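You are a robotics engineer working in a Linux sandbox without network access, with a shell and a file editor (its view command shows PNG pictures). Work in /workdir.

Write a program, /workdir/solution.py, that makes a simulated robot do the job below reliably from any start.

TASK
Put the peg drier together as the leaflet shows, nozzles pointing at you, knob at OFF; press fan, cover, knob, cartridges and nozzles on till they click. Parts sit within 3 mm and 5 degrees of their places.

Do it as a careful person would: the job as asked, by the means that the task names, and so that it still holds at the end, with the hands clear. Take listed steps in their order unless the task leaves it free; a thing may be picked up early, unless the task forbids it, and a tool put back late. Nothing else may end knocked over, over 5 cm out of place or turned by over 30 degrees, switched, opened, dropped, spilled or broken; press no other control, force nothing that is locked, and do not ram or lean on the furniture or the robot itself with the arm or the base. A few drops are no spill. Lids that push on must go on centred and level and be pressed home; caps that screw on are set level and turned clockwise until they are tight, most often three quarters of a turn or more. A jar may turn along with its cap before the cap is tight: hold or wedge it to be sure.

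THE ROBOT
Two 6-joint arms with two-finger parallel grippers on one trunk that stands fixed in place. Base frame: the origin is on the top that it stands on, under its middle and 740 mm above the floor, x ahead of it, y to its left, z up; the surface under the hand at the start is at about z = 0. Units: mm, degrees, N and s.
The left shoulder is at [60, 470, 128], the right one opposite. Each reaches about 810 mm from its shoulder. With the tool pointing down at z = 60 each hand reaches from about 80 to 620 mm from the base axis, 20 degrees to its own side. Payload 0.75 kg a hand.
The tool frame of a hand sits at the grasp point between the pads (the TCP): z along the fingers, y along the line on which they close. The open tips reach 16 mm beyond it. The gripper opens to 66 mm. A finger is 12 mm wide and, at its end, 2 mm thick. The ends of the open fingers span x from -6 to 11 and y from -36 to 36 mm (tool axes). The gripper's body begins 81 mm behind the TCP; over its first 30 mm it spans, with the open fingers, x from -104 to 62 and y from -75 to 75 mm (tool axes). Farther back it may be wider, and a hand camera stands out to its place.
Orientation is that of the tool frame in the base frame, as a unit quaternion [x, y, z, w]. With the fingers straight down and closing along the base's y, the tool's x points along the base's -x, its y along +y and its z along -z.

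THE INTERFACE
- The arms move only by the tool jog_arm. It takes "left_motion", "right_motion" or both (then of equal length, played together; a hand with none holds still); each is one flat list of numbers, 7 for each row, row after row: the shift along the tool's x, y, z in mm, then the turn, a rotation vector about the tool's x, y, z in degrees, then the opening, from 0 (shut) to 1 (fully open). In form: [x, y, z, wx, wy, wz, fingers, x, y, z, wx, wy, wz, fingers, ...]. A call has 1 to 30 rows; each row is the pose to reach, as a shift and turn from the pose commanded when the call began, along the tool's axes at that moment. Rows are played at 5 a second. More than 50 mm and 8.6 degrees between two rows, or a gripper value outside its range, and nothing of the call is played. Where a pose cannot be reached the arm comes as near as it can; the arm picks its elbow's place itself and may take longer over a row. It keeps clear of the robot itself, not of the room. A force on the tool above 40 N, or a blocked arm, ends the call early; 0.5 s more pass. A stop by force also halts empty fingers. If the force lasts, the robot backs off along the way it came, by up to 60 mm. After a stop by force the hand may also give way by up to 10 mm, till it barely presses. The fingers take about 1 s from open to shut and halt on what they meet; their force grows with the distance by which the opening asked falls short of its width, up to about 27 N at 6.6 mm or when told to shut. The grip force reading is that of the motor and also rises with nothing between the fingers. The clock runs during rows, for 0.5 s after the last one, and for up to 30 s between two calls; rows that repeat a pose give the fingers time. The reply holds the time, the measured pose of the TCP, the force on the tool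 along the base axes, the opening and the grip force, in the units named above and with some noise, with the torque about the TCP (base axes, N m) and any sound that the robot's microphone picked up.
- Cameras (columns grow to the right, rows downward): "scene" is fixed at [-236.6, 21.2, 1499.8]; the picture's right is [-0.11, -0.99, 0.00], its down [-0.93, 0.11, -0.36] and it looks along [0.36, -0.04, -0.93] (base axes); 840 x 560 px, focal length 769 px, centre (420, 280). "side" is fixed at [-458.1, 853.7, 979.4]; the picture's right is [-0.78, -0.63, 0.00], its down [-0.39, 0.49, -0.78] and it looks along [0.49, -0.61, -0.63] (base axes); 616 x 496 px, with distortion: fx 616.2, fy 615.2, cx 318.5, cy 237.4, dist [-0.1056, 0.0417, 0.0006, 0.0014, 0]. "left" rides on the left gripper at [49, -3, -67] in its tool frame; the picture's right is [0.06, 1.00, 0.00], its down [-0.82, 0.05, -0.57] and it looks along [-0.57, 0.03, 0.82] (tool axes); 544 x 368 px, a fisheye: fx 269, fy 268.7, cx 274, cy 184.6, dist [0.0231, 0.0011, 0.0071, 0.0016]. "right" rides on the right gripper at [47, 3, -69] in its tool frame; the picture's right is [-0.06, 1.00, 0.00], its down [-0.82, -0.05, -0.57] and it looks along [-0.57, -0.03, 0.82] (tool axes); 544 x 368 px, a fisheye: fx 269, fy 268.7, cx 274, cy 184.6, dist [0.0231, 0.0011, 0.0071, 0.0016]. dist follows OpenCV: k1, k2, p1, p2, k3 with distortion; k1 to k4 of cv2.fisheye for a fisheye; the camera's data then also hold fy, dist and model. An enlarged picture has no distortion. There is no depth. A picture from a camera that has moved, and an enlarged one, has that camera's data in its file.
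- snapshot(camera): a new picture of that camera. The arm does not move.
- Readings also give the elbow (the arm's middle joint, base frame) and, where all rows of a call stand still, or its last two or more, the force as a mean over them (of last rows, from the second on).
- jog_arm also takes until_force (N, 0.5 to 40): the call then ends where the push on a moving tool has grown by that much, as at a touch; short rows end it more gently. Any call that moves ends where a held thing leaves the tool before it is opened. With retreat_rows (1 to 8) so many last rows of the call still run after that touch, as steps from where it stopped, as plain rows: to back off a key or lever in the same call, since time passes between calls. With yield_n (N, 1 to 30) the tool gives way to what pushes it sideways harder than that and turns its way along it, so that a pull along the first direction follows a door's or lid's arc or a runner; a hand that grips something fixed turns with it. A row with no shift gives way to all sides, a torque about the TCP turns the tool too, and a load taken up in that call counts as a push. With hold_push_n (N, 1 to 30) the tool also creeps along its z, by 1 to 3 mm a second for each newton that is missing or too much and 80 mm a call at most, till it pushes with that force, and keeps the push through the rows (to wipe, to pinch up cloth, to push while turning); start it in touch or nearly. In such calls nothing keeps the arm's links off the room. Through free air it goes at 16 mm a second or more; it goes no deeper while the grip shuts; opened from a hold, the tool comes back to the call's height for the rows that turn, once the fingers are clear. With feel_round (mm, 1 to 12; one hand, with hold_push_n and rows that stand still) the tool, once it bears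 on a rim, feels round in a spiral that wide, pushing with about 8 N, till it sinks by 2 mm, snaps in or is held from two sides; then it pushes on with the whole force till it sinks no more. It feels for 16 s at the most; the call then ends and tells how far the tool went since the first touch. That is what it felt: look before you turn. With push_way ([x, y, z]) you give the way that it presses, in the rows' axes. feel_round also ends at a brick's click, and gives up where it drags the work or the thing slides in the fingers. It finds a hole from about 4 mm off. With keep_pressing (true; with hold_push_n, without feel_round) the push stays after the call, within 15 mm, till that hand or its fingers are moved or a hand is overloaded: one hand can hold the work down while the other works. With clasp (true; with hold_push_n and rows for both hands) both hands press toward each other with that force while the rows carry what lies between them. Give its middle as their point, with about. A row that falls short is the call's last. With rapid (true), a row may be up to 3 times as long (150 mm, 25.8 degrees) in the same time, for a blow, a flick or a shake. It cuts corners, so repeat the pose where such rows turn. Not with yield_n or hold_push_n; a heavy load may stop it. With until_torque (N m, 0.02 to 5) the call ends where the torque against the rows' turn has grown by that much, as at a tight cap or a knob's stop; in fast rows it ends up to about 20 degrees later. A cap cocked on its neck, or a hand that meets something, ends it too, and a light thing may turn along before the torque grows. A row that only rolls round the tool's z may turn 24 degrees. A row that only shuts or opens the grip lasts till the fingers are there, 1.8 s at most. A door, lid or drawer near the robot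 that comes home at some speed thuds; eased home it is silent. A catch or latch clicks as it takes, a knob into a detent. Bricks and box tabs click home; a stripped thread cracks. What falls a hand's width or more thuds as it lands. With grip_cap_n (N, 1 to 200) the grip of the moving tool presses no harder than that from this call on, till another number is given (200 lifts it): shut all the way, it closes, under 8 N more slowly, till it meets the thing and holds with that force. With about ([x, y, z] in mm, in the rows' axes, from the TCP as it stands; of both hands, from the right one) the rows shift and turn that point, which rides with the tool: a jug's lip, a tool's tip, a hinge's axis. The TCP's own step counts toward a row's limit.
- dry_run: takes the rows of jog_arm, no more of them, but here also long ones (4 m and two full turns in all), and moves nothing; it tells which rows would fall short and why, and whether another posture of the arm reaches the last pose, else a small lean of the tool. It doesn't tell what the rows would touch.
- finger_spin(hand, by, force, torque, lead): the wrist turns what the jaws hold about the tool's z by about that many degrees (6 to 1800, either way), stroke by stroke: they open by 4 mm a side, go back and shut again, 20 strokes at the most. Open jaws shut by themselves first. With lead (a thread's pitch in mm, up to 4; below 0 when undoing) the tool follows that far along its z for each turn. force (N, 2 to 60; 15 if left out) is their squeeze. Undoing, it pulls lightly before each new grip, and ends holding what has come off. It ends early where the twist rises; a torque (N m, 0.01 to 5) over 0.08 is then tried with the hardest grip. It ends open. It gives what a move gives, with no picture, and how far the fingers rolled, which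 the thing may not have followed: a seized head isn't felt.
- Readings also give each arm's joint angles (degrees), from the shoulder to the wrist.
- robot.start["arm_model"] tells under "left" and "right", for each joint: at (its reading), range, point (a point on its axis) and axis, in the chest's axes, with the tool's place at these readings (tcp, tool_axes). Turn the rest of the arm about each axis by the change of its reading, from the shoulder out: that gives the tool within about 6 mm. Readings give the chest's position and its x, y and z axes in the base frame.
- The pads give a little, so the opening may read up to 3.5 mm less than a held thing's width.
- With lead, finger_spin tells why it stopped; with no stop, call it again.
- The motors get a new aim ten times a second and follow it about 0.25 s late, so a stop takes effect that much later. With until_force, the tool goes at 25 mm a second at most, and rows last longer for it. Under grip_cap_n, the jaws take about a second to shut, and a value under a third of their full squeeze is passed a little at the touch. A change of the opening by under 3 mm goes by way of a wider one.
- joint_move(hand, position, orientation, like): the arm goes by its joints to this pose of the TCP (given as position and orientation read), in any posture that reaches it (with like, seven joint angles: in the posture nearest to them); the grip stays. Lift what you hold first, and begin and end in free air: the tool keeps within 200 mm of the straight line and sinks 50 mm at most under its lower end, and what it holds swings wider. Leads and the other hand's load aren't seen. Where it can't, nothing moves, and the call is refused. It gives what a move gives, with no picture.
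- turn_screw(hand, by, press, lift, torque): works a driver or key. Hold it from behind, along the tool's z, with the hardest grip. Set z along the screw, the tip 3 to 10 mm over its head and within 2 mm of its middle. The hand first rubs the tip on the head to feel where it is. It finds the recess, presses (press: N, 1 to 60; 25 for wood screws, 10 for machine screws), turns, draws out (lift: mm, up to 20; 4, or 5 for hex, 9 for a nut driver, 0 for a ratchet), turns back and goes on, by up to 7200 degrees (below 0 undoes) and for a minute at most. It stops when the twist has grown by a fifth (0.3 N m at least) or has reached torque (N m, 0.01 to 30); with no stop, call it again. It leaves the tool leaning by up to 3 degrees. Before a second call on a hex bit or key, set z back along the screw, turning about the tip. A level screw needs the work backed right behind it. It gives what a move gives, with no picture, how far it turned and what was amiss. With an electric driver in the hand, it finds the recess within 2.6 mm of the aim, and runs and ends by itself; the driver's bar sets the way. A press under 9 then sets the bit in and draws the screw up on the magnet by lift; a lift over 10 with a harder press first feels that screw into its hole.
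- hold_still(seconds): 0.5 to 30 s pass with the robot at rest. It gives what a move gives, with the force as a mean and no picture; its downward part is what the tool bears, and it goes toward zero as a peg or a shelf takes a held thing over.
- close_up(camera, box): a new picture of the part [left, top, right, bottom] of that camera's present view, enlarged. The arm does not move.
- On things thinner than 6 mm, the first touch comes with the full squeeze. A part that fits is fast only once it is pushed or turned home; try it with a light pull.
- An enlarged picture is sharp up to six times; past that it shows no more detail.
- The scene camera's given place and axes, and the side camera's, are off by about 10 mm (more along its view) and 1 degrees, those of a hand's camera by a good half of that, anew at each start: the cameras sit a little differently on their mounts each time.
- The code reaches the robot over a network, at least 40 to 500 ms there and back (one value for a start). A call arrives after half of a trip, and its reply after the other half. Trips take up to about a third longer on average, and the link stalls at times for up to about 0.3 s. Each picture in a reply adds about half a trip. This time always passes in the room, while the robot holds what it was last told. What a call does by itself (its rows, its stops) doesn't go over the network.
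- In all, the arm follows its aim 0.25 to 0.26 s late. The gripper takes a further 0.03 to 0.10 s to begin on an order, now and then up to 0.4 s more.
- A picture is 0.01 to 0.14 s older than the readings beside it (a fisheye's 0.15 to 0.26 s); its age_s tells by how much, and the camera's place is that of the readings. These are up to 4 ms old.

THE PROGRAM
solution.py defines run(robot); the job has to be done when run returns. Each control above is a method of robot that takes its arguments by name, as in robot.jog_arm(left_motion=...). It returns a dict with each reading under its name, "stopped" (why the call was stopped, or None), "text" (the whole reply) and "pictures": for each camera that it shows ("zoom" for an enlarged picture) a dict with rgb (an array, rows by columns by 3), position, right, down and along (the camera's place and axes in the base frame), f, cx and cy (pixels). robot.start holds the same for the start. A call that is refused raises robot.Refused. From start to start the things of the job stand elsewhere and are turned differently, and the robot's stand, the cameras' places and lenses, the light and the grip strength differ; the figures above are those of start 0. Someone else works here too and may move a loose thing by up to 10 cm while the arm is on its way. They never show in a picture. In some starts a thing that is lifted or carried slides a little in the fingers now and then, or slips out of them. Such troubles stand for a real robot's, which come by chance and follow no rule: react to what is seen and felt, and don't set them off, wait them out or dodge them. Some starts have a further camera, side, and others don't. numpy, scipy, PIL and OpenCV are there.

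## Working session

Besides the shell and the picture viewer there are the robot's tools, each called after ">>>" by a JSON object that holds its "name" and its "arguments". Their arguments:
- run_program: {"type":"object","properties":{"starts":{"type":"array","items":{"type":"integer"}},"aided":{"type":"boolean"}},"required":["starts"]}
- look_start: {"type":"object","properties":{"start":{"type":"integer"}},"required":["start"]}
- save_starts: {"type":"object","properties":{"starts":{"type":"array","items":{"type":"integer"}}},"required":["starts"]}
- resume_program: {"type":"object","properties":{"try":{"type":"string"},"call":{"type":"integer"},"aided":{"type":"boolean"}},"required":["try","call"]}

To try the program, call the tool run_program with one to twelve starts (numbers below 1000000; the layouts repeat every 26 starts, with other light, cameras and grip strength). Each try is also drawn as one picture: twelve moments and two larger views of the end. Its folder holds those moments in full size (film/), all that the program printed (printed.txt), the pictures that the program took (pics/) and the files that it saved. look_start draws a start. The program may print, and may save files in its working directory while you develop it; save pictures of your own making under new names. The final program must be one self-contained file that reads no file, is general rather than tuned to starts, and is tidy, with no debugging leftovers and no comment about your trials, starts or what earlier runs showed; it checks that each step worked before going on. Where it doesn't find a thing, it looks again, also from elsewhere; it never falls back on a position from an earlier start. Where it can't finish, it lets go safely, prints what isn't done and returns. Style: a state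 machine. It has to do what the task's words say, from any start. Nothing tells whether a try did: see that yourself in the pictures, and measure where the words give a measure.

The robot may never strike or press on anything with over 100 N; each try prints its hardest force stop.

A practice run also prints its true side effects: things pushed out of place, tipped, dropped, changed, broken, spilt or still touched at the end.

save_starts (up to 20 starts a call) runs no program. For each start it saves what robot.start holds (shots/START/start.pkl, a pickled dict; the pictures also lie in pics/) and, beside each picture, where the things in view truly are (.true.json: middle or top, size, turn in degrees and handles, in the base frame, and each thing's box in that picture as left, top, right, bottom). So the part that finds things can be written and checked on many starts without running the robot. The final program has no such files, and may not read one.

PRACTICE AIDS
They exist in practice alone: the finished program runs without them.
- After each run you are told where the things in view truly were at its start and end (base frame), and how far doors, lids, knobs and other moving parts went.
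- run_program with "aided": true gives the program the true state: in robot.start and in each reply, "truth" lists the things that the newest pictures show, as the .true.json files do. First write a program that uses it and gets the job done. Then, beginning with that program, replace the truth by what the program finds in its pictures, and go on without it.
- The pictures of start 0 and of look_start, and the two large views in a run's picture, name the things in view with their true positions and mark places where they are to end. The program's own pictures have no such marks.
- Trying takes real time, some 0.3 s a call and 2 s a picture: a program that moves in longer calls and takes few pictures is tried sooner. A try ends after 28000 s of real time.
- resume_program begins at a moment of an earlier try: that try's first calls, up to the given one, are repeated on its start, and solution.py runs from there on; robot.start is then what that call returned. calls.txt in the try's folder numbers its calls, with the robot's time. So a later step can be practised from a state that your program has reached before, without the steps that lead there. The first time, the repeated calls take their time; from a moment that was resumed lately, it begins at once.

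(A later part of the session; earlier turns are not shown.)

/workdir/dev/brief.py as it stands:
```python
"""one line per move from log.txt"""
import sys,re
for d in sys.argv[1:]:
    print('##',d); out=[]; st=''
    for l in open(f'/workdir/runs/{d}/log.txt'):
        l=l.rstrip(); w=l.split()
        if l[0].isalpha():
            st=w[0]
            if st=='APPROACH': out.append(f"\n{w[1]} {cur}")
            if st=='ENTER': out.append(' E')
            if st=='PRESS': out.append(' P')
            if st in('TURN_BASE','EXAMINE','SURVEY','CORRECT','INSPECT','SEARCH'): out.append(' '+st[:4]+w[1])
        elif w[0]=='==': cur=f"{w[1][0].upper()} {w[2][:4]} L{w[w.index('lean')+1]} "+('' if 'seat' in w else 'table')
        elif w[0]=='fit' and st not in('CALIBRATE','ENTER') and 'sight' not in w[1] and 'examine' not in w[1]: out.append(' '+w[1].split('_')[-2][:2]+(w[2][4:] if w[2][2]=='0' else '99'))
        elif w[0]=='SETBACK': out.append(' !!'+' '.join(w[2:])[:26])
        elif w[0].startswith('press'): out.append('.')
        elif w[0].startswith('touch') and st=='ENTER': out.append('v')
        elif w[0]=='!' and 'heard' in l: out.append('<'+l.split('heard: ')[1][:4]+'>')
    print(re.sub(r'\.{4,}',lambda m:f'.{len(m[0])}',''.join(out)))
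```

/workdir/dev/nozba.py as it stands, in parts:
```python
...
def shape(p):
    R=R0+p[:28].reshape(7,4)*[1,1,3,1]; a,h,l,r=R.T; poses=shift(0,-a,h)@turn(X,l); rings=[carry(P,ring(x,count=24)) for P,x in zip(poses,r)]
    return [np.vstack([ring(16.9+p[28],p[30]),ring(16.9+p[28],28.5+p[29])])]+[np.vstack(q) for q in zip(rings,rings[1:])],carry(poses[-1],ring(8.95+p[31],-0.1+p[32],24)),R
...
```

```bash
cd /workdir && sed -i 's/        l=l.rstrip(); w=l.split()/        l=l.rstrip(); w=l.split()\n        if not w: continue/' dev/brief.py && python dev/brief.py 022_start5 | cut -c1-700; grep -n "==\|missing" runs/022_start5/log.txt | sed -n 1,40p | cut -c1-160; ls runs/022_start5/fits | grep survey; ls runs/022_start7/fits | grep survey; cat dev/sh.py
```

```text
## 022_start5
 SURV#58 SEAR#66
#66 L fan L12  he98 ba93 Ev P.<snap>.. ch00 ch00
#100 L filt L12  he84 ba99 Ev P... ch89 ch93
#137 L cove L12  he97 ba97 Ev P.5<snap>.. ch99 ch24
#177 R cart L-12  he98 ba87 Evv P...<snap>.. ch99 ch56
#227 R cart L-25  he99 ba88 Evv P.5<snap>.. ch99 ch59
#280 R knob L0  !!knob is not where it was # SURV#285 SEAR#293
#296 R knob L0  !!knob is not where it was # SURV#301 SEAR#309 !!knob can be brought to its SURV#355 SEAR#364
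#368 R nozz L-25 table he87.
#394 R knob L0  !!knob is not where it was # SURV#400 SEAR#407
#416 R knob L0  he37 he45 !!knob does not show in the  SURV#435 SEAR#443 he46 he50. !!knob is not where it was # SURV#469 SEAR#476
#480 R knob L0  !!knob is not where it was # SURV#485 SEAR#492
#505 R knob L12  !!knob is not where it was # SURV#510 SEAR#517 !!knob can be brought to its SURV#563 SEAR#571 !!knob can be brought to its SURV#618 SEAR#626
18:    missing [] base [264.36 -19.17  62.  ] -90.5
22:  == left fan [249. 409.  16.] tilt 0 lean 12 head 345.0 cost -0.7 seat [  0.  45. -20.] cpu 0.2
52:  == left filter [290. 215.  13.] tilt 0 lean 12 head 255.0 cost -0.1 seat [ 0. 45. -7.] cpu 0.3
82:  == left cover [202. 258.  12.] tilt 0 lean 12 head 300.0 cost -1.1 seat [ 0. 45.  0.] cpu 0.2
114:  == right cartridge [ 428. -126.   20.] tilt 0 lean -12 head 270.0 cost -1.7 seat [-58.1  -4.5   0. ] cpu 0.4
152:  == right cartridge [ 226. -216.   20.] tilt 0 lean -25 head 90.0 cost -0.1 seat [58.1 -4.5  0. ] cpu 0.2
189:  == right knob [ 251. -427.   10.] tilt 0 lean 0 head 150.0 cost 0.9 seat [  0. -52.   0.] cpu 0.3
196:    missing ['knob'] base [264.36 -19.17  62.  ] -90.5
199:    missing [] base [264.36 -19.17  62.  ] -90.5
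201:  == right knob [ 227. -443.   10.] tilt 0 lean 0 head 285.0 cost 1.1 seat [  0. -52.   0.] cpu 0.3
208:    missing ['knob'] base [264.36 -19.17  62.  ] -90.5
211:    missing ['knob'] base [264.36 -19.17  62.  ] -90.5
212:    missing ['knob'] base [264.36 -19.17  62.  ] -90.5
213:    missing ['knob'] base [264.36 -19.17  62.  ] -90.5
214:    missing ['knob'] base [264.36 -19.17  62.  ] -90.5
215:    missing ['knob'] base [264.36 -19.17  62.  ] -90.5
216:    missing ['knob'] base [264.36 -19.17  62.  ] -90.5
217:    missing ['knob'] base [264.36 -19.17  62.  ] -90.5
218:    missing ['knob'] base [264.36 -19.17  62.  ] -90.5
219:    missing ['knob'] base [264.36 -19.17  62.  ] -90.5
220:    missing ['knob'] base [264.36 -19.17  62.  ] -90.5
221:    missing ['knob'] base [264.36 -19.17  62.  ] -90.5
222:    missing ['knob'] base [264.36 -19.17  62.  ] -90.5
223:    missing ['knob'] base [264.36 -19.17  62.  ] -90.5
224:    missing ['knob'] base [264.36 -19.17  62.  ] -90.5
227:  == right knob [ 227. -443.   10.] tilt 0 lean 0 head 285.0 cost 1.1 seat [  0. -52.   0.] cpu 2.2
230:    missing ['knob'] base [264.36 -19.17  62.  ] -90.5
233:    missing [] base [264.36 -19.17  62.  ] -90.5
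235:  == right nozzle [ 402. -465.   51.] tilt 1 lean -25 head 75.0 cost 2.1 table [ 455. -135.    0.] cpu 1.6
254:  == right knob [ 429. -471.   18.] tilt 0 lean 0 head 30.0 cost 1.6 seat [  0. -52.   0.] cpu 0.5
261:    missing ['knob'] base [264.36 -19.17  62.  ] -90.5
264:    missing ['knob'] base [264.36 -19.17  62.  ] -90.5
265:    missing ['knob'] base [264.36 -19.17  62.  ] -90.5
266:    missing [] base [264.36 -19.17  62.  ] -90.5
268:  == right knob [ 387. -328.   18.] tilt 0 lean 0 head 150.0 cost 1.6 seat [  0. -52.   0.] cpu 0.5
284:    missing [] base [264.36 -19.17  62.  ] -90.5
288:  == right knob [ 387. -328.   21.] tilt 0 lean 0 head 150.0 cost 2.4 table [ 530. -555.    0.] cpu 0.6
300:    missing ['knob'] base [264.36 -19.17  62.  ] -90.5
303:    missing [] base [264.36 -19.17  62.  ] -90.5
305:  == right knob [ 515. -535.   10.] tilt 0 lean 0 head 30.0 cost 0.7 seat [  0. -52.   0.] cpu 0.4
0066_survey.jpg
0066_survey.pkl
0293_survey.jpg
0293_survey.pkl
0296_survey.jpg
0296_survey.pkl
0309_survey.jpg
0309_survey.pkl
0312_survey.jpg
0312_survey.pkl
0315_survey.jpg
0315_survey.pkl
0318_survey.jpg
0318_survey.pkl
0321_survey.jpg
0321_survey.pkl
0324_survey.jpg
0324_survey.pkl
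0327_survey.jpg
0327_survey.pkl
0330_survey.jpg
0330_survey.pkl
0333_survey.jpg
0333_survey.pkl
0338_survey.jpg
0338_survey.pkl
0341_survey.jpg
0341_survey.pkl
0344_survey.jpg
0344_survey.pkl
0347_survey.jpg
0347_survey.pkl
0350_survey.jpg
0350_survey.pkl
0353_survey.jpg
0353_survey.pkl
0364_survey.jpg
0364_survey.pkl
0368_survey.jpg
0368_survey.pkl
0407_survey.jpg
0407_survey.pkl
0410_survey.jpg
0410_survey.pkl
0413_survey.jpg
0413_survey.pkl
0416_survey.jpg
0416_survey.pkl
0443_survey.jpg
0443_survey.pkl
0476_survey.jpg
0476_survey.pkl
0480_survey.jpg
0480_survey.pkl
0492_survey.jpg
0492_survey.pkl
0495_survey.jpg
0495_survey.pkl
0499_survey.jpg
0499_survey.pkl
0502_survey.jpg
0502_survey.pkl
0505_survey.jpg
0505_survey.pkl
0517_survey.jpg
0517_survey.pkl
0520_survey.jpg
0520_survey.pkl
0523_survey.jpg
0523_survey.pkl
0526_survey.jpg
0526_survey.pkl
0529_survey.jpg
0529_survey.pkl
0532_survey.jpg
0532_survey.pkl
0535_survey.jpg
0535_survey.pkl
0538_survey.jpg
0538_survey.pkl
0541_survey.jpg
0541_survey.pkl
0546_survey.jpg
0546_survey.pkl
0549_survey.jpg
0549_survey.pkl
0552_survey.jpg
0552_survey.pkl
0555_survey.jpg
0555_survey.pkl
0558_survey.jpg
0558_survey.pkl
0561_survey.jpg
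0561_survey.pkl
0571_survey.jpg
0571_survey.pkl
0575_survey.jpg
0575_survey.pkl
0578_survey.jpg
0578_survey.pkl
0581_survey.jpg
0581_survey.pkl
0584_survey.jpg
0584_survey.pkl
0587_survey.jpg
0587_survey.pkl
0590_survey.jpg
0590_survey.pkl
0593_survey.jpg
0593_survey.pkl
0596_survey.jpg
0596_survey.pkl
0601_survey.jpg
0601_survey.pkl
0604_survey.jpg
0604_survey.pkl
0607_survey.jpg
0607_survey.pkl
0610_survey.jpg
0610_survey.pkl
0613_survey.jpg
0613_survey.pkl
0616_survey.jpg
0616_survey.pkl
0626_survey.jpg
0626_survey.pkl
0630_survey.jpg
0630_survey.pkl
0633_survey.jpg
0633_survey.pkl
0636_survey.jpg
0636_survey.pkl
0639_survey.jpg
0639_survey.pkl
0642_survey.jpg
0642_survey.pkl
0645_survey.jpg
0645_survey.pkl
0648_survey.jpg
0648_survey.pkl
0651_survey.jpg
0651_survey.pkl
0657_survey.jpg
0657_survey.pkl
0660_survey.jpg
0660_survey.pkl
0663_survey.jpg
0663_survey.pkl
0073_survey.jpg
0073_survey.pkl
0639_survey.jpg
0639_survey.pkl
0865_survey.jpg
0865_survey.pkl
0982_survey.jpg
0982_survey.pkl
0986_survey.jpg
0986_survey.pkl
1003_survey.jpg
1003_survey.pkl
1007_survey.jpg
1007_survey.pkl
1020_survey.jpg
1020_survey.pkl
1024_survey.jpg
1024_survey.pkl
1043_survey.jpg
1043_survey.pkl
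1046_survey.jpg
1046_survey.pkl
1050_survey.jpg
1050_survey.pkl
1062_survey.jpg
1062_survey.pkl
1065_survey.jpg
1065_survey.pkl
1078_survey.jpg
1078_survey.pkl
1081_survey.jpg
1081_survey.pkl
1086_survey.jpg
1086_survey.pkl
1091_survey.jpg
1091_survey.pkl
1110_survey.jpg
1110_survey.pkl
1113_survey.jpg
1113_survey.pkl
1118_survey.jpg
1118_survey.pkl
1141_survey.jpg
1141_survey.pkl
1144_survey.jpg
1144_survey.pkl
1147_survey.jpg
1147_survey.pkl
1152_survey.jpg
1152_survey.pkl
1155_survey.jpg
1155_survey.pkl
1158_survey.jpg
1158_survey.pkl
1161_survey.jpg
1161_survey.pkl
1174_survey.jpg
1174_survey.pkl
1177_survey.jpg
1177_survey.pkl
1181_survey.jpg
1181_survey.pkl
1185_survey.jpg
1185_survey.pkl
1188_survey.jpg
1188_survey.pkl
1206_survey.jpg
1206_survey.pkl
1210_survey.jpg
1210_survey.pkl
1229_survey.jpg
1229_survey.pkl
1233_survey.jpg
1233_survey.pkl
1237_survey.jpg
1237_survey.pkl
1250_survey.jpg
1250_survey.pkl
1254_survey.jpg
1254_survey.pkl
1258_survey.jpg
1258_survey.pkl
1262_survey.jpg
1262_survey.pkl
1265_survey.jpg
1265_survey.pkl
1268_survey.jpg
1268_survey.pkl
1271_survey.jpg
1271_survey.pkl
import sys,glob,cv2,numpy as np
run=sys.argv[1]; ims=[]; S=int(sys.argv[2])
for k in sys.argv[3:]:
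    for f in sorted(glob.glob(f'/workdir/runs/{run}/fits/{int(k):04d}_*.jpg' if k.isdigit() else f'/workdir/runs/{run}/fits/*{k}*.jpg')):
        i=cv2.imread(f); ims.append(cv2.resize(i,(S*i.shape[1]//i.shape[0],S),interpolation=cv2.INTER_AREA))
w=max(i.shape[1] for i in ims); ims=[np.pad(i,((0,0),(0,w-i.shape[1]),(0,0))) for i in ims]; c=min(len(ims),max(1,1640//w)); ims+=[ims[0]*0]*(-len(ims)%c)
cv2.imwrite('/workdir/v/a.png',np.vstack([np.hstack(ims[j:j+c]) for j in range(0,len(ims),c)])); print(len(ims))
```

```bash
cd /workdir && python - <<'EOF'
import cv2
a=cv2.imread('runs/022_start5/fits/0066_survey.jpg'); print(a.shape)
h,w=a.shape[:2]
a=a[int(h*.25):int(h*.85), int(w*.5):]
b=cv2.imread('runs/022_start7/fits/0073_survey.jpg'); h,w=b.shape[:2]; b=b[int(h*.15):int(h*.75), int(w*.5):]
H=800
f=lambda i:cv2.resize(i,(i.shape[1]*H//i.shape[0],H))
import numpy as np
cv2.imwrite('v/a.png',np.hstack([f(a),f(b)]))
EOF
```

```text
(1317, 1911, 3)
```

View /workdir/v/a.png

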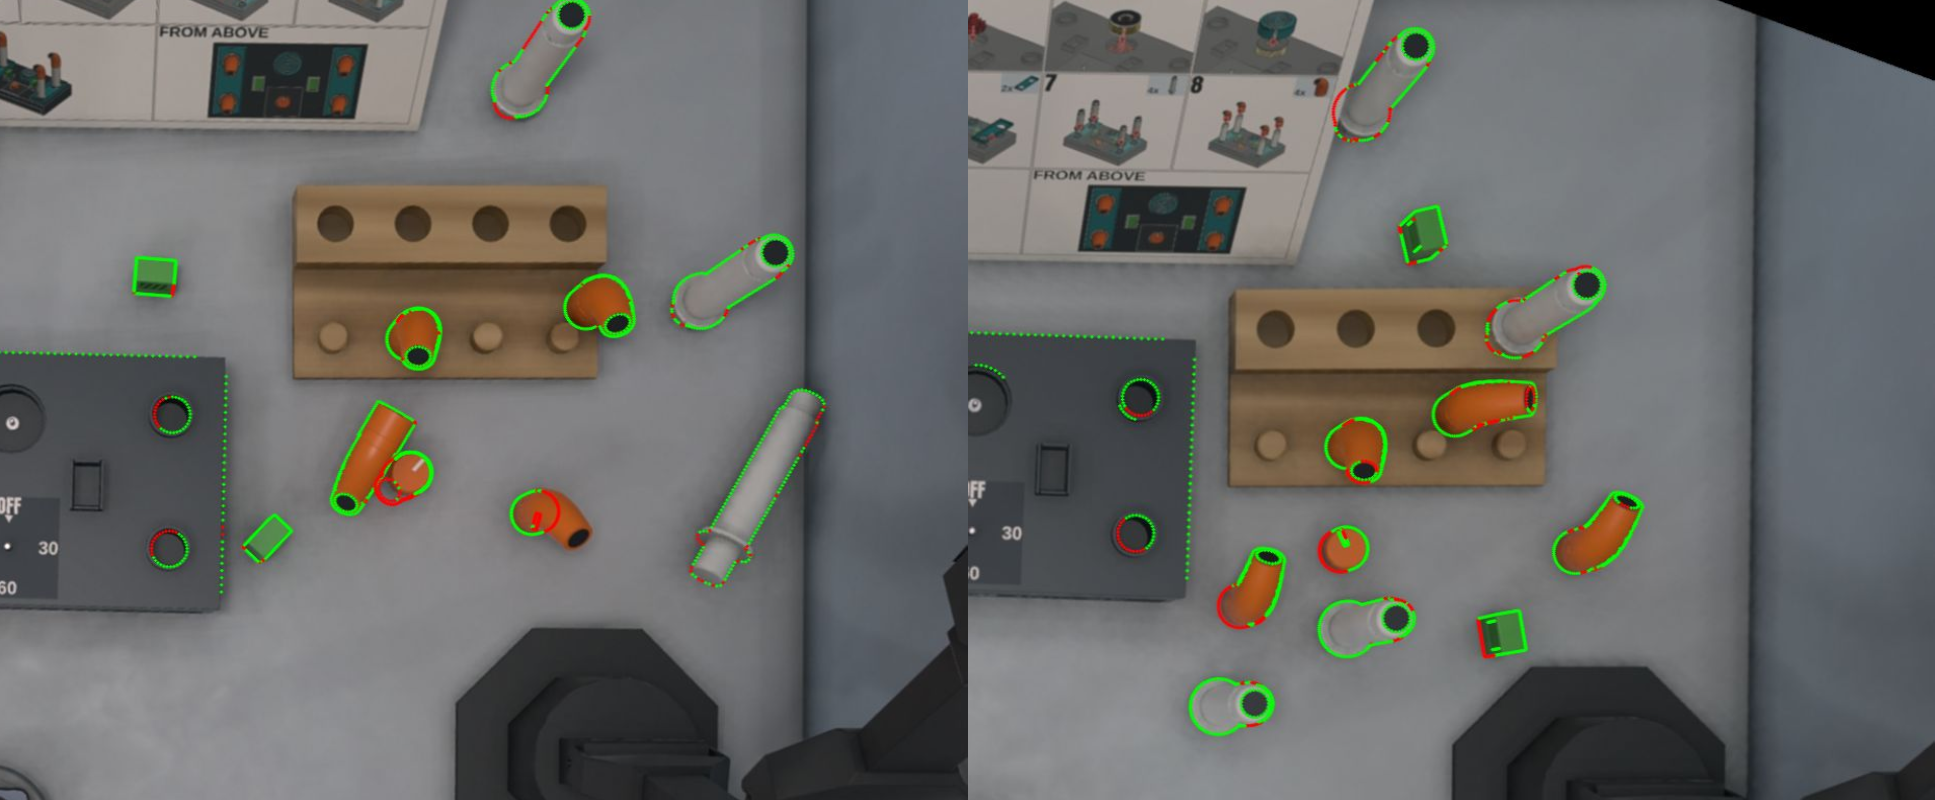

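```bash
cd /workdir && awk '/^APPROACH #615/,/^SURVEY #628/' runs/022_start7/log.txt | cut -c1-170; grep -n "== .*tube\|sight_tube\|examine_tube" runs/022_start7/log.txt | cut -c1-170 | head -40; python dev/sh.py 022_start7 400 0618 0642 0966 0969 0989 1027 1030 1191
```

```text
APPROACH #615 t=825
    fit 0618_sight_tube a=0.22 [ 3.69 -2.72 -0.4   0.23 -0.26  0.  ]
    fit 0618_sight_tube a=0.55 [ 6.17  3.55 -6.18  0.91 -2.65  0.  ]
PICK #618 t=830
      ease #620 miss [-0.12 -0.64 -0.62] rot [-0.    0.21  0.08] F [2. 0. 4.]
      ease #621 miss [-0.06 -0.26  0.8 ] rot [ 0.05 -0.24  0.07] F [0. 0. 5.]
      ease #622 miss [ 0.62 -0.24  0.39] rot [ 0.02 -0.13  0.03] F [ 1. -1.  6.]
      ease #623 miss [-0.4  -0.22  0.42] rot [ 0.01 -0.13  0.02] F [ 1. -0.  5.]
  SETBACK the fingers did not shut on the tube #624
    opening 0.1
RECOVER #624 t=839
SURVEY #628 t=844
409:  == right tube [ 411. -396.  113.] tilt 0 lean -12 head 15.0 cost -2.7 seat [120.  50. -20.] cpu 3.1
411:    fit 0618_sight_tube a=0.22 [ 3.69 -2.72 -0.4   0.23 -0.26  0.  ]
412:    fit 0618_sight_tube a=0.55 [ 6.17  3.55 -6.18  0.91 -2.65  0.  ]
426:  == right tube [ 133. -182.   82.] tilt 2 lean -12 head 135.0 cost -2.7 seat [120.  50. -20.] cpu 2.5
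428:    fit 0642_sight_tube a=0.88 [ 0.58 -0.87 -1.72  1.1   0.87 -0.  ]
429:    fit 0642_sight_tube a=0.88 [-3.47  3.62 -1.7   1.1   0.87 -0.  ]
462:  == right tube [ 191. -279.   82.] tilt 2 lean -35 head 135.0 cost 2.1 seat [-120.   50.  -20.] cpu 1.9
464:    fit 0685_sight_tube a=0.93 [-0.53  0.75 -1.73  0.6   0.43 -0.  ]
584:  == right tube [ 191. -278.   80.] tilt 1 lean -35 head 135.0 cost 1.1 table [125. -90.   0.] cpu 2.1
590:    fit 0880_sight_tube a=0.92 [ 0.1   0.55 -0.4  -0.17 -0.29 -0.  ]
591:    fit 0880_sight_tube a=0.92 [-1.54 -0.86 -0.4  -0.17 -0.29 -0.  ]
594:  == left tube [125. -87.  81.] tilt 0 lean -25 head 240.0 cost -2.3 seat [-120.   50.  -20.] cpu 2.0
596:    fit 0885_sight_tube a=0.80 [ 0.06 -1.31 -0.38  0.46  0.15  0.  ]
597:    fit 0885_sight_tube a=0.80 [-0.94  1.56 -0.39  0.46  0.15  0.  ]
626:  == right tube [ 583. -291.   81.] tilt 0 lean 25 head 240.0 cost -1.1 seat [120. -50. -20.] cpu 1.8
628:    fit 0924_sight_tube a=0.99 [-0.53  1.89  0.74  0.21 -0.02  0.  ]
629:    fit 0924_sight_tube a=0.99 [ 0.15 -1.01  0.74  0.21 -0.02  0.  ]
660:  == right tube [ 444. -431.   48.] tilt 118 lean 90 head 180.0 cost 17.6 table [ 600.57 -490.27   22.6 ] cpu 11.1
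670:  == right tube [ 430. -414.  113.] tilt 0 lean -35 head 300.0 cost -0.7 seat [-120.  -50.  -20.] cpu 0.9
672:    fit 0990_sight_tube a=0.13 [ 0.94  2.89 -0.59  0.14 -0.23  0.  ]
682:  == right tube [ 430. -414.  113.] tilt 0 lean -35 head 300.0 cost -0.7 seat [-120.  -50.  -20.] cpu 3.7
690:  == right tube [ 470. -213.   44.] tilt 114 lean -90 head 15.0 cost 17.4 table [  54.43 -205.27   22.6 ] cpu 15.1
702:  == right tube [ 470. -213.   44.] tilt 114 lean -90 head 15.0 cost 17.4 table [  54.43 -205.27   22.6 ] cpu 3.0
711:  == right tube [ 470. -213.   44.] tilt 114 lean -90 head 15.0 cost 17.4 table [  54.43 -205.27   22.6 ] cpu 4.0
721:  == right tube [ 289. -362.   58.] tilt 119 lean -90 head 0.0 cost 15.0 table [ 600.57 -535.27   22.6 ] cpu 10.3
723:    fit 1097_examine_tube a=0.61 [ 3.31 -3.18 -4.63  1.23 -0.3   1.  ]
733:  == right tube [434.  14.  44.] tilt 67 lean -35 head 315.0 cost 3.3 seat [-120.  -50.  -20.] cpu 0.8
735:    fit 1128_examine_tube a=0.68 [ 0.52 -2.8   1.65 -5.02 -0.62  2.39]
736:    fit 1128_examine_tube a=0.77 [ 0.62 -2.06  1.11  0.16  0.32 -0.11]
751:  == right tube [434.  14.  44.] tilt 67 lean -35 head 315.0 cost 3.3 seat [-120.  -50.  -20.] cpu 3.5
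762:  == right tube [ 421. -405.  113.] tilt 0 lean 35 head 150.0 cost 1.2 seat [-120.  -50.  -20.] cpu 0.8
764:    fit 1192_sight_tube a=0.46 [-2.23  1.96  1.02 -0.23  1.11 -0.  ]
765:    fit 1192_sight_tube a=0.37 [-3.15 -2.61 -3.06 -1.09 -0.65  0.  ]
774:  == right tube [ 406. -356.   76.] tilt 66 lean -35 head 345.0 cost 2.5 seat [-120.  -50.  -20.] cpu 0.7
786:  == right tube [ 406. -356.   76.] tilt 66 lean -35 head 345.0 cost 2.5 seat [-120.  -50.  -20.] cpu 2.9
800:  == right tube [ 406. -356.   76.] tilt 66 lean -35 head 345.0 cost 2.5 seat [-120.  -50.  -20.] cpu 3.7
4
```

```bash
cd /workdir && python dev/brief.py 022_start17 022_start4 022_start20 | cut -c1-260; grep -B14 "filter does not sit" runs/022_start9/log.txt | cut -c1-150
```

```text
## 022_start17
 SURV#63 SEAR#73
#73 L tray L0 table he89.
#99 L filt L0 table he92. TURN#126 ba97 ba85 SURV#175 SEAR#186
#186 L fan L0  he95 ba94 Ev P..<snap>.. ch00 ch00
#224 L filt L0  he91 ba99 Ev P... ch80 ch79 !!filter does not sit in its SURV#264 SEAR#274
#274 L filt L12  he83 ba99 Evv P.4 ch83 ch88 !!filter does not sit in its SURV#328 SEAR#339
#339 R filt L12  he85 ba91 Evvv P.5 ch94 ch94 !!filter does not sit in its SURV#404 SEAR#416
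#416 L filt L0  he82 ba88 Ev P.4 ch78 ch76
#461 L cove L0  he99 ba93 Ev P.4<snap>.. ch99 ch23
#503 R cart L0  he91 ba91 Ev P.5<snap>.. ch99 ch94
#543 R tube L-35 table he88.
#569 R cart L25  he99 ba93 Ev P.6<snap>.. ch99 ch98
#612 R knob L0  he94 ba93 Evv P.<snap>.. ch99 ch92
#663 L tray L0 table he94.
#692 R tray L12  he91 Ev P... ch89 ch89
#729 L tray L12  he99 ba99 Ev P.4 ch99 ch99
#768 R tube L-12  he94 se76 Ev P.7 ch95 ch44
#811 L tube L-25  he72 he89 se74 Ev P.7 ch88 ch62
#857 R tube L-12  he99 se68 Ev P.8 ch99 ch52
#896 R tube L-35  he98 se69 Evvvv he99 se71 Evvvv P.7 ch94 ch61
#1025 R nozz L-35  he88 se88 Ev P.6<snap>.. ch91 ch36
#1065 R nozz L0  he80 se75 Ev P.4<snap>.. ch99 ch76
#1104 R nozz L-25 table he65 he70.
#1139 L nozz L-12  he90 se77 Evv P.4<snap>.. ch95 ch33 EXAM#1193
#1199 R nozz L-60 table he93.
#1229 L nozz L0  he88 se69 Ev P.6<snap>.. ch97 ch61 INSP#1271
## 022_start4
 SURV#65 SEAR#77
#77 L filt L0 table he90. TURN#105 ba96 ba88 SURV#151 SEAR#164
#164 L fan L12  he98 ba96 Evv P..<snap>.. ch00 ch00
#211 L filt L0  he89 ba97 Evv P... ch89 ch88
#263 L cove L12  he99 ba98 Ev P...<snap>.. ch99 ch27
#305 R cart L0  he88 ba90 Ev P.5<snap>.. ch99 ch96
#344 R cart L25  he99 ba96 Evvvv he99 ba97 Evvvv P.5<snap>.. ch99 ch97
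#475 R knob L0  he92 ba88 Evv P..<snap>.. ch99 ch98
#526 L tray L25  he87 Evvvv he86 Evvvvv he89 Evvvvvv !!tray does not go home #719 SURV#721 SEAR#732 he97.
#747 L tray L35  he83 Evvvv he86 Evvvvv he81 Evvvvvv !!tray does not go home #982 SURV#984 SEAR#996 he94.
#1014 L tray L0 table he89.
#1042 R tray L12  he97 ba99 Ev P.4 ch94 ch94
#1082 L tray L12  he99 ba99 Ev P.4 ch96 ch96
#1119 R tube L-12  he97 se96 Evv P.7 ch96 ch46
#1170 R tube L-48  he97 Evv P.8 ch95 ch62
#1222 R tube L-12  he96 se78 Ev P.6 ch99 ch55
#1261 R tube L-35  he99 se74 Evvvv he94 se74 Evv P.6 ch93 ch62
#1362 R nozz L-12  he90 se77 Ev P.5<snap>.. ch99 ch35
#1402 R nozz L-25  he95 se96 Ev P.4<snap>.. ch85 ch53
#1441 R nozz L25 table he80.
#1470 L nozz L-12  he79 he82 se75 Ev P.5<snap>.. ch86 ch25
#1515 R nozz L-35 table he67 he68.
#1546 L nozz L-12  he82 se99 Ev P.7<snap>.. ch91 ch25 INSP#1588
## 022_start20
 SURV#66 SEAR#78
#78 L tray L0 table he90. TURN#106 ba88 ba81 !!in row 3 (left hand): the  SURV#145 SEAR#160 TURN#160 ba93 ba95 SURV#198 SEAR#214
#214 L fan L12  he98 ba82 Ev P..<snap>.. ch00 ch00
#253 L filt L12  he86 ba87 Evv P.4 ch83 ch90 !!filter does not sit in its SURV#312 SEAR#326
#326 R filt L12  he85 ba88 Evvv P... ch82 ch90 !!filter does not sit in its SURV#396 SEAR#409
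#409 R filt L-12  he89 ba99 Evvv P.4 ch90 ch89
#469 L cove L-12  he98 ba92 Ev P...<snap>.. ch99 ch18
#506 R cart L-25  he93 ba94 Ev P.5<snap>.. ch98 ch59
#547 R cart L12  he99 ba95 Ev P.5<snap>.. ch99 ch79
#587 R knob L0  he72 he95 ba94 Evv P..<snap>.. ch99 ch97
#640 L tray L0 table !!in row 11 (left hand): the SURV#654 SEAR#667
#667 L tray L0 table !!tray is not where it was # SURV#673 SEAR#687
#687 L tray L0 table he44 he97.
#718 R tray L12  he99 Evvvv he98 Evv P.4 ch99 ch99
#816 L tray L12  he99 ba99 Ev P.4 ch99 ch99
#855 R tube L-35  he99 se71 Ev P.6 ch99 ch63
#893 R tube L-12  he93 se82 Ev P.6 ch96 ch48
#932 R tube L-35  he95 se73 Evvv P.6 ch94 ch55
#998 R tube L-12  he99 se80 Ev P.7 ch99 ch55
#1038 R nozz L-12 table he94.
#1066 L nozz L-25  he88 se99 Ev P.4<snap>.. ch92 ch35
#1109 R nozz L12  he92 se99 Ev P...<snap>.. ch99 ch88
#1148 R nozz L0 table he94.
#1176 L nozz L-12  he95 se99 Ev P...<snap>.. ch89 ch34
#1217 R nozz L-35 table he99.
#1243 R nozz L-12  he99 se99 Ev P.6<snap>.. ch99 ch37 INSP#1284
      ease #279 miss [ 1.05 -1.61 -1.35] rot [-0.35  0.23 -0.01] h 20.7 off [ 1.05 -1.61] F [ 4. -4.  4.]
      ease #280 miss [ 0.52 -0.78  0.56] rot [0.09 0.05 0.05] h 17.6 off [ 0.52 -0.78] F [ 1. -3.  5.]
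      ease #281 miss [-0.29 -0.58  0.97] rot [0.09 0.04 0.04] h 14.0 off [-0.29 -0.58] F [ 2. -3.  4.]
      ease #282 miss [-0.38 -0.48 -0.33] rot [0.09 0.06 0.05] h 10.7 off [-0.38 -0.48] F [ 1. -3.  4.]
      ease #283 miss [-0.38 -1.08 -0.13] rot [0.09 0.06 0.05] h 9.4 off [-0.38 -1.08] F [ 1. -3.  4.]
      ease #284 miss [-1.03  0.49 -1.83] rot [ 0.17 -0.08  0.18] h 6.7 off [-1.03  0.49] F [ 3. -6.  4.]
      touch(6) #284-290 [ 6.67  4.77  3.37  2.87  2.27  1.07 -1.23] off [-1.03  0.49] [-1.04  1.24] F [ 2. -6.  5.]
PRESS #290 t=452
      press(0,) #291 miss [ 1.02 -0.65  2.81] rot [-0.06  0.43 -0.19] h -1.9 off [-0.02  0.59] F [  9. -17.   5.]
      press(5,) #292 miss [-0.42  0.33  3.39] rot [-0.15  0.2   0.26] h -2.0 off [-0.44  0.91] F [ 1. -3.  6.]
CHECK #292 t=455
      press(3,) #293 miss [0. 0. 0.] rot [ 0. -0. -0.] F [ 2. -1.  2.]
    fit 0297_check_filter a=0.94 [-1.72 -0.12 -1.4   0.2   3.1  -1.5 ]
    fit 0297_check_filter a=0.94 [-3.03 -0.02 -6.53  0.34  5.05 -0.89]
  SETBACK the filter does not sit in its place #297
```

```bash
cd /workdir && cat dev/calls.py; for s in 4 9 10 17 18 20 24 23 5 7; do grep -A2 "check_filter" runs/022_start$s/log.txt | grep -v "^--\|^PLAN\|RECOVER" | cut -c1-100 | sed "s/^/$s /"; done; python - <<'EOF'
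import cv2,glob,numpy as np
fs=[f for s in (9,17,20,4) for f in sorted(glob.glob(f'/workdir/runs/022_start{s}/fits/*check_filter.jpg'))][:8]
ims=[cv2.resize(cv2.imread(f),(400,400),interpolation=cv2.INTER_AREA) for f in fs]
cv2.imwrite('/workdir/v/a.png',np.vstack([np.hstack(ims[:4]),np.hstack(ims[4:8])]))
EOF
```

```text
"""load calls.pkl: adds per arm q (reading joints), c (commanded joints after the call), q0/c0 (before), tool (corrected)"""
import pickle,sys; sys.path.insert(0,'/workdir/dev')
from lib import *
np.set_printoptions(linewidth=200,suppress=True,precision=2)
def load(run):
    rows=[]; f=open(f'/workdir/runs/{run}/calls.pkl','rb')
    while True:
        try: rows.append(pickle.load(f))
        except Exception: break
    last={}
    for r in rows:
        for s,a in r['arms'].items():
            nom=shift(*SHOULDERS[s]); rep=r['reply']
            if f'{s}_position' in rep:
                P=shift(*rep[f'{s}_position']); P[:3,:3]=Rotation.from_quat(rep[f'{s}_orientation']).as_matrix(); a['q']=solve(nom,P)
                a['F']=np.array(rep[f'{s}_ft_force']); a['T']=np.array(rep[f'{s}_ft_torque'])
            else: a['q']=last.get(s,np.zeros(6))
            a['q0']=last.get(s,a['q']); last[s]=a['q']; a['c0']=a['c']=solve(nom,a['aim']); a['rows']=None
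            m=r['args'].get(f'{s}_motion')
            if m is not None:
                a['rows']=solve(nom,a['aim']@pose_of(np.reshape(m,(-1,7))[:,:6])); a['c']=a['rows'][-1]
            a['tool']=links(a['cal'][2],a['q']+a['cal'][0])[2]
    return rows
4     fit 0263_check_filter a=0.89 [-0.34  0.46 -0.4   0.46  0.47 -1.71]
4     fit 0263_check_filter a=0.88 [ 0.23  0.15 -5.75 -0.08 -0.31 -0.11]
4     truth-goal [ 4.27  1.64 -0.48] yaw 131.7 tilt 0
9     fit 0297_check_filter a=0.94 [-1.72 -0.12 -1.4   0.2   3.1  -1.5 ]
9     fit 0297_check_filter a=0.94 [-3.03 -0.02 -6.53  0.34  5.05 -0.89]
9   SETBACK the filter does not sit in its place #297
9     truth-goal [ 2.04  0.41 -0.32] yaw 113.5 tilt 1
9     fit 0360_check_filter a=0.86 [-0.48  0.62 -2.09  0.88  0.46 -0.46]
9     fit 0360_check_filter a=0.90 [-1.91  1.5  -6.45  1.74  3.22  1.21]
9     truth-goal [ 2.31 -0.32 -0.15] yaw 115.2 tilt 0
10     fit 0292_check_filter a=0.85 [ 0.82 -1.08 -1.29  1.26  1.18  0.54]
10     fit 0292_check_filter a=0.87 [-0.84 -0.21 -6.05  2.7   4.12  0.52]
10   SETBACK the filter does not sit in its place #292
10     truth-goal [0.68 4.56 1.64] yaw -64.6 tilt 9
10     fit 0352_check_filter a=0.79 [ 0.1  -0.22 -0.47 -0.21  0.88  2.11]
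10     fit 0352_check_filter a=0.81 [ 0.92 -0.69 -5.6  -0.87 -0.53 -3.1 ]
10     truth-goal [ 1.54  4.15 -0.11] yaw -66.1 tilt 1
17     fit 0262_check_filter a=0.80 [-0.29 -0.87  0.52 -4.14  5.41  0.5 ]
17     fit 0262_check_filter a=0.79 [-1.47 -1.7  -4.56 -4.63  6.23  1.21]
17   SETBACK the filter does not sit in its place #262
17     truth-goal [-4.12  1.35  2.12] yaw -173.5 tilt 9
17     fit 0326_check_filter a=0.83 [ 1.05  0.19 -3.81  1.1  -0.85  1.96]
17     fit 0326_check_filter a=0.88 [ 2.1   2.45 -6.19  4.43 -1.68 -0.45]
17   SETBACK the filter does not sit in its place #326
17     truth-goal [-2.7  -0.01  0.05] yaw -174.6 tilt 1
17     fit 0402_check_filter a=0.94 [ 0.09 -0.13 -2.23  0.12 -0.64 -1.25]
17     fit 0402_check_filter a=0.94 [ 1.53  1.16 -6.55  2.87 -2.98  0.13]
17   SETBACK the filter does not sit in its place #402
17     truth-goal [-4.25  0.2  -0.51] yaw -171.6 tilt 0
17     fit 0461_check_filter a=0.78 [-0.58  0.23 -1.17  1.34  0.72  0.44]
17     fit 0461_check_filter a=0.76 [-1.25 -1.44 -4.87 -0.94  1.04  0.62]
17     truth-goal [-4.22  1.54  0.13] yaw -168.6 tilt 1
18     fit 0403_check_filter a=0.95 [ 0.09  0.56 -2.05 -0.3  -0.57 -0.4 ]
18     fit 0403_check_filter a=0.96 [ 0.42  1.69 -7.57  2.11 -1.18  0.93]
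18     truth-goal [-5.65  1.64  0.45] yaw 160.6 tilt 0
20     fit 0310_check_filter a=0.83 [-0.84 -1.33 -2.79 -1.63  2.99  2.94]
20     fit 0310_check_filter a=0.90 [-1.49 -2.4  -6.74 -2.44  3.22 -0.84]
20   SETBACK the filter does not sit in its place #310
20     truth-goal [-0.56 -0.26 -0.39] yaw 61.4 tilt 1
20     fit 0394_check_filter a=0.82 [ 0.39 -0.08 -1.77 -2.28  4.1  -0.17]
20     fit 0394_check_filter a=0.90 [-2.2   0.14 -4.67 -1.57  7.55 -0.11]
20   SETBACK the filter does not sit in its place #394
20     truth-goal [-1.4  -1.8   1.86] yaw 63.4 tilt 9
20     fit 0467_check_filter a=0.90 [ 0.53 -0.64 -0.68 -1.26 -0.04 -2.08]
20     fit 0467_check_filter a=0.89 [ 1.33 -0.38 -5.86 -0.73 -0.8   1.93]
20     truth-goal [-0.67 -0.57 -0.2 ] yaw 63.3 tilt 1
24     fit 0251_check_filter a=0.84 [-0.59 -0.3  -1.28 -0.19 -0.36  0.4 ]
24     fit 0251_check_filter a=0.87 [-0.85  0.81 -6.28  1.77 -0.18  0.39]
24     truth-goal [-5.79  3.06 -0.55] yaw -40.4 tilt 0
23     fit 0143_check_filter a=0.99 [ 0.4  -0.65 -0.77 -1.09 -0.29 -0.65]
23     fit 0143_check_filter a=0.99 [ 0.71 -1.31 -6.38 -2.12 -0.85 -0.86]
23     truth-goal [-0.37  0.55 -0.31] yaw -175.2 tilt 1
5     fit 0137_check_filter a=0.89 [ 0.16  0.22 -2.06  1.61  1.09  0.35]
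5     fit 0137_check_filter a=0.93 [ 0.68  1.13 -7.07  2.66 -0.32 -0.71]
5     truth-goal [ 2.32  2.87 -0.64] yaw -139.5 tilt 0
7     fit 0225_check_filter a=0.79 [-0.29 -0.32 -3.31 -0.77 -0.28 -1.51]
7     fit 0225_check_filter a=0.81 [-2.11 -0.12 -6.83  0.11  2.93 -0.61]
7     truth-goal [-1.98 -0.64 -0.29] yaw 106.1 tilt 0
```

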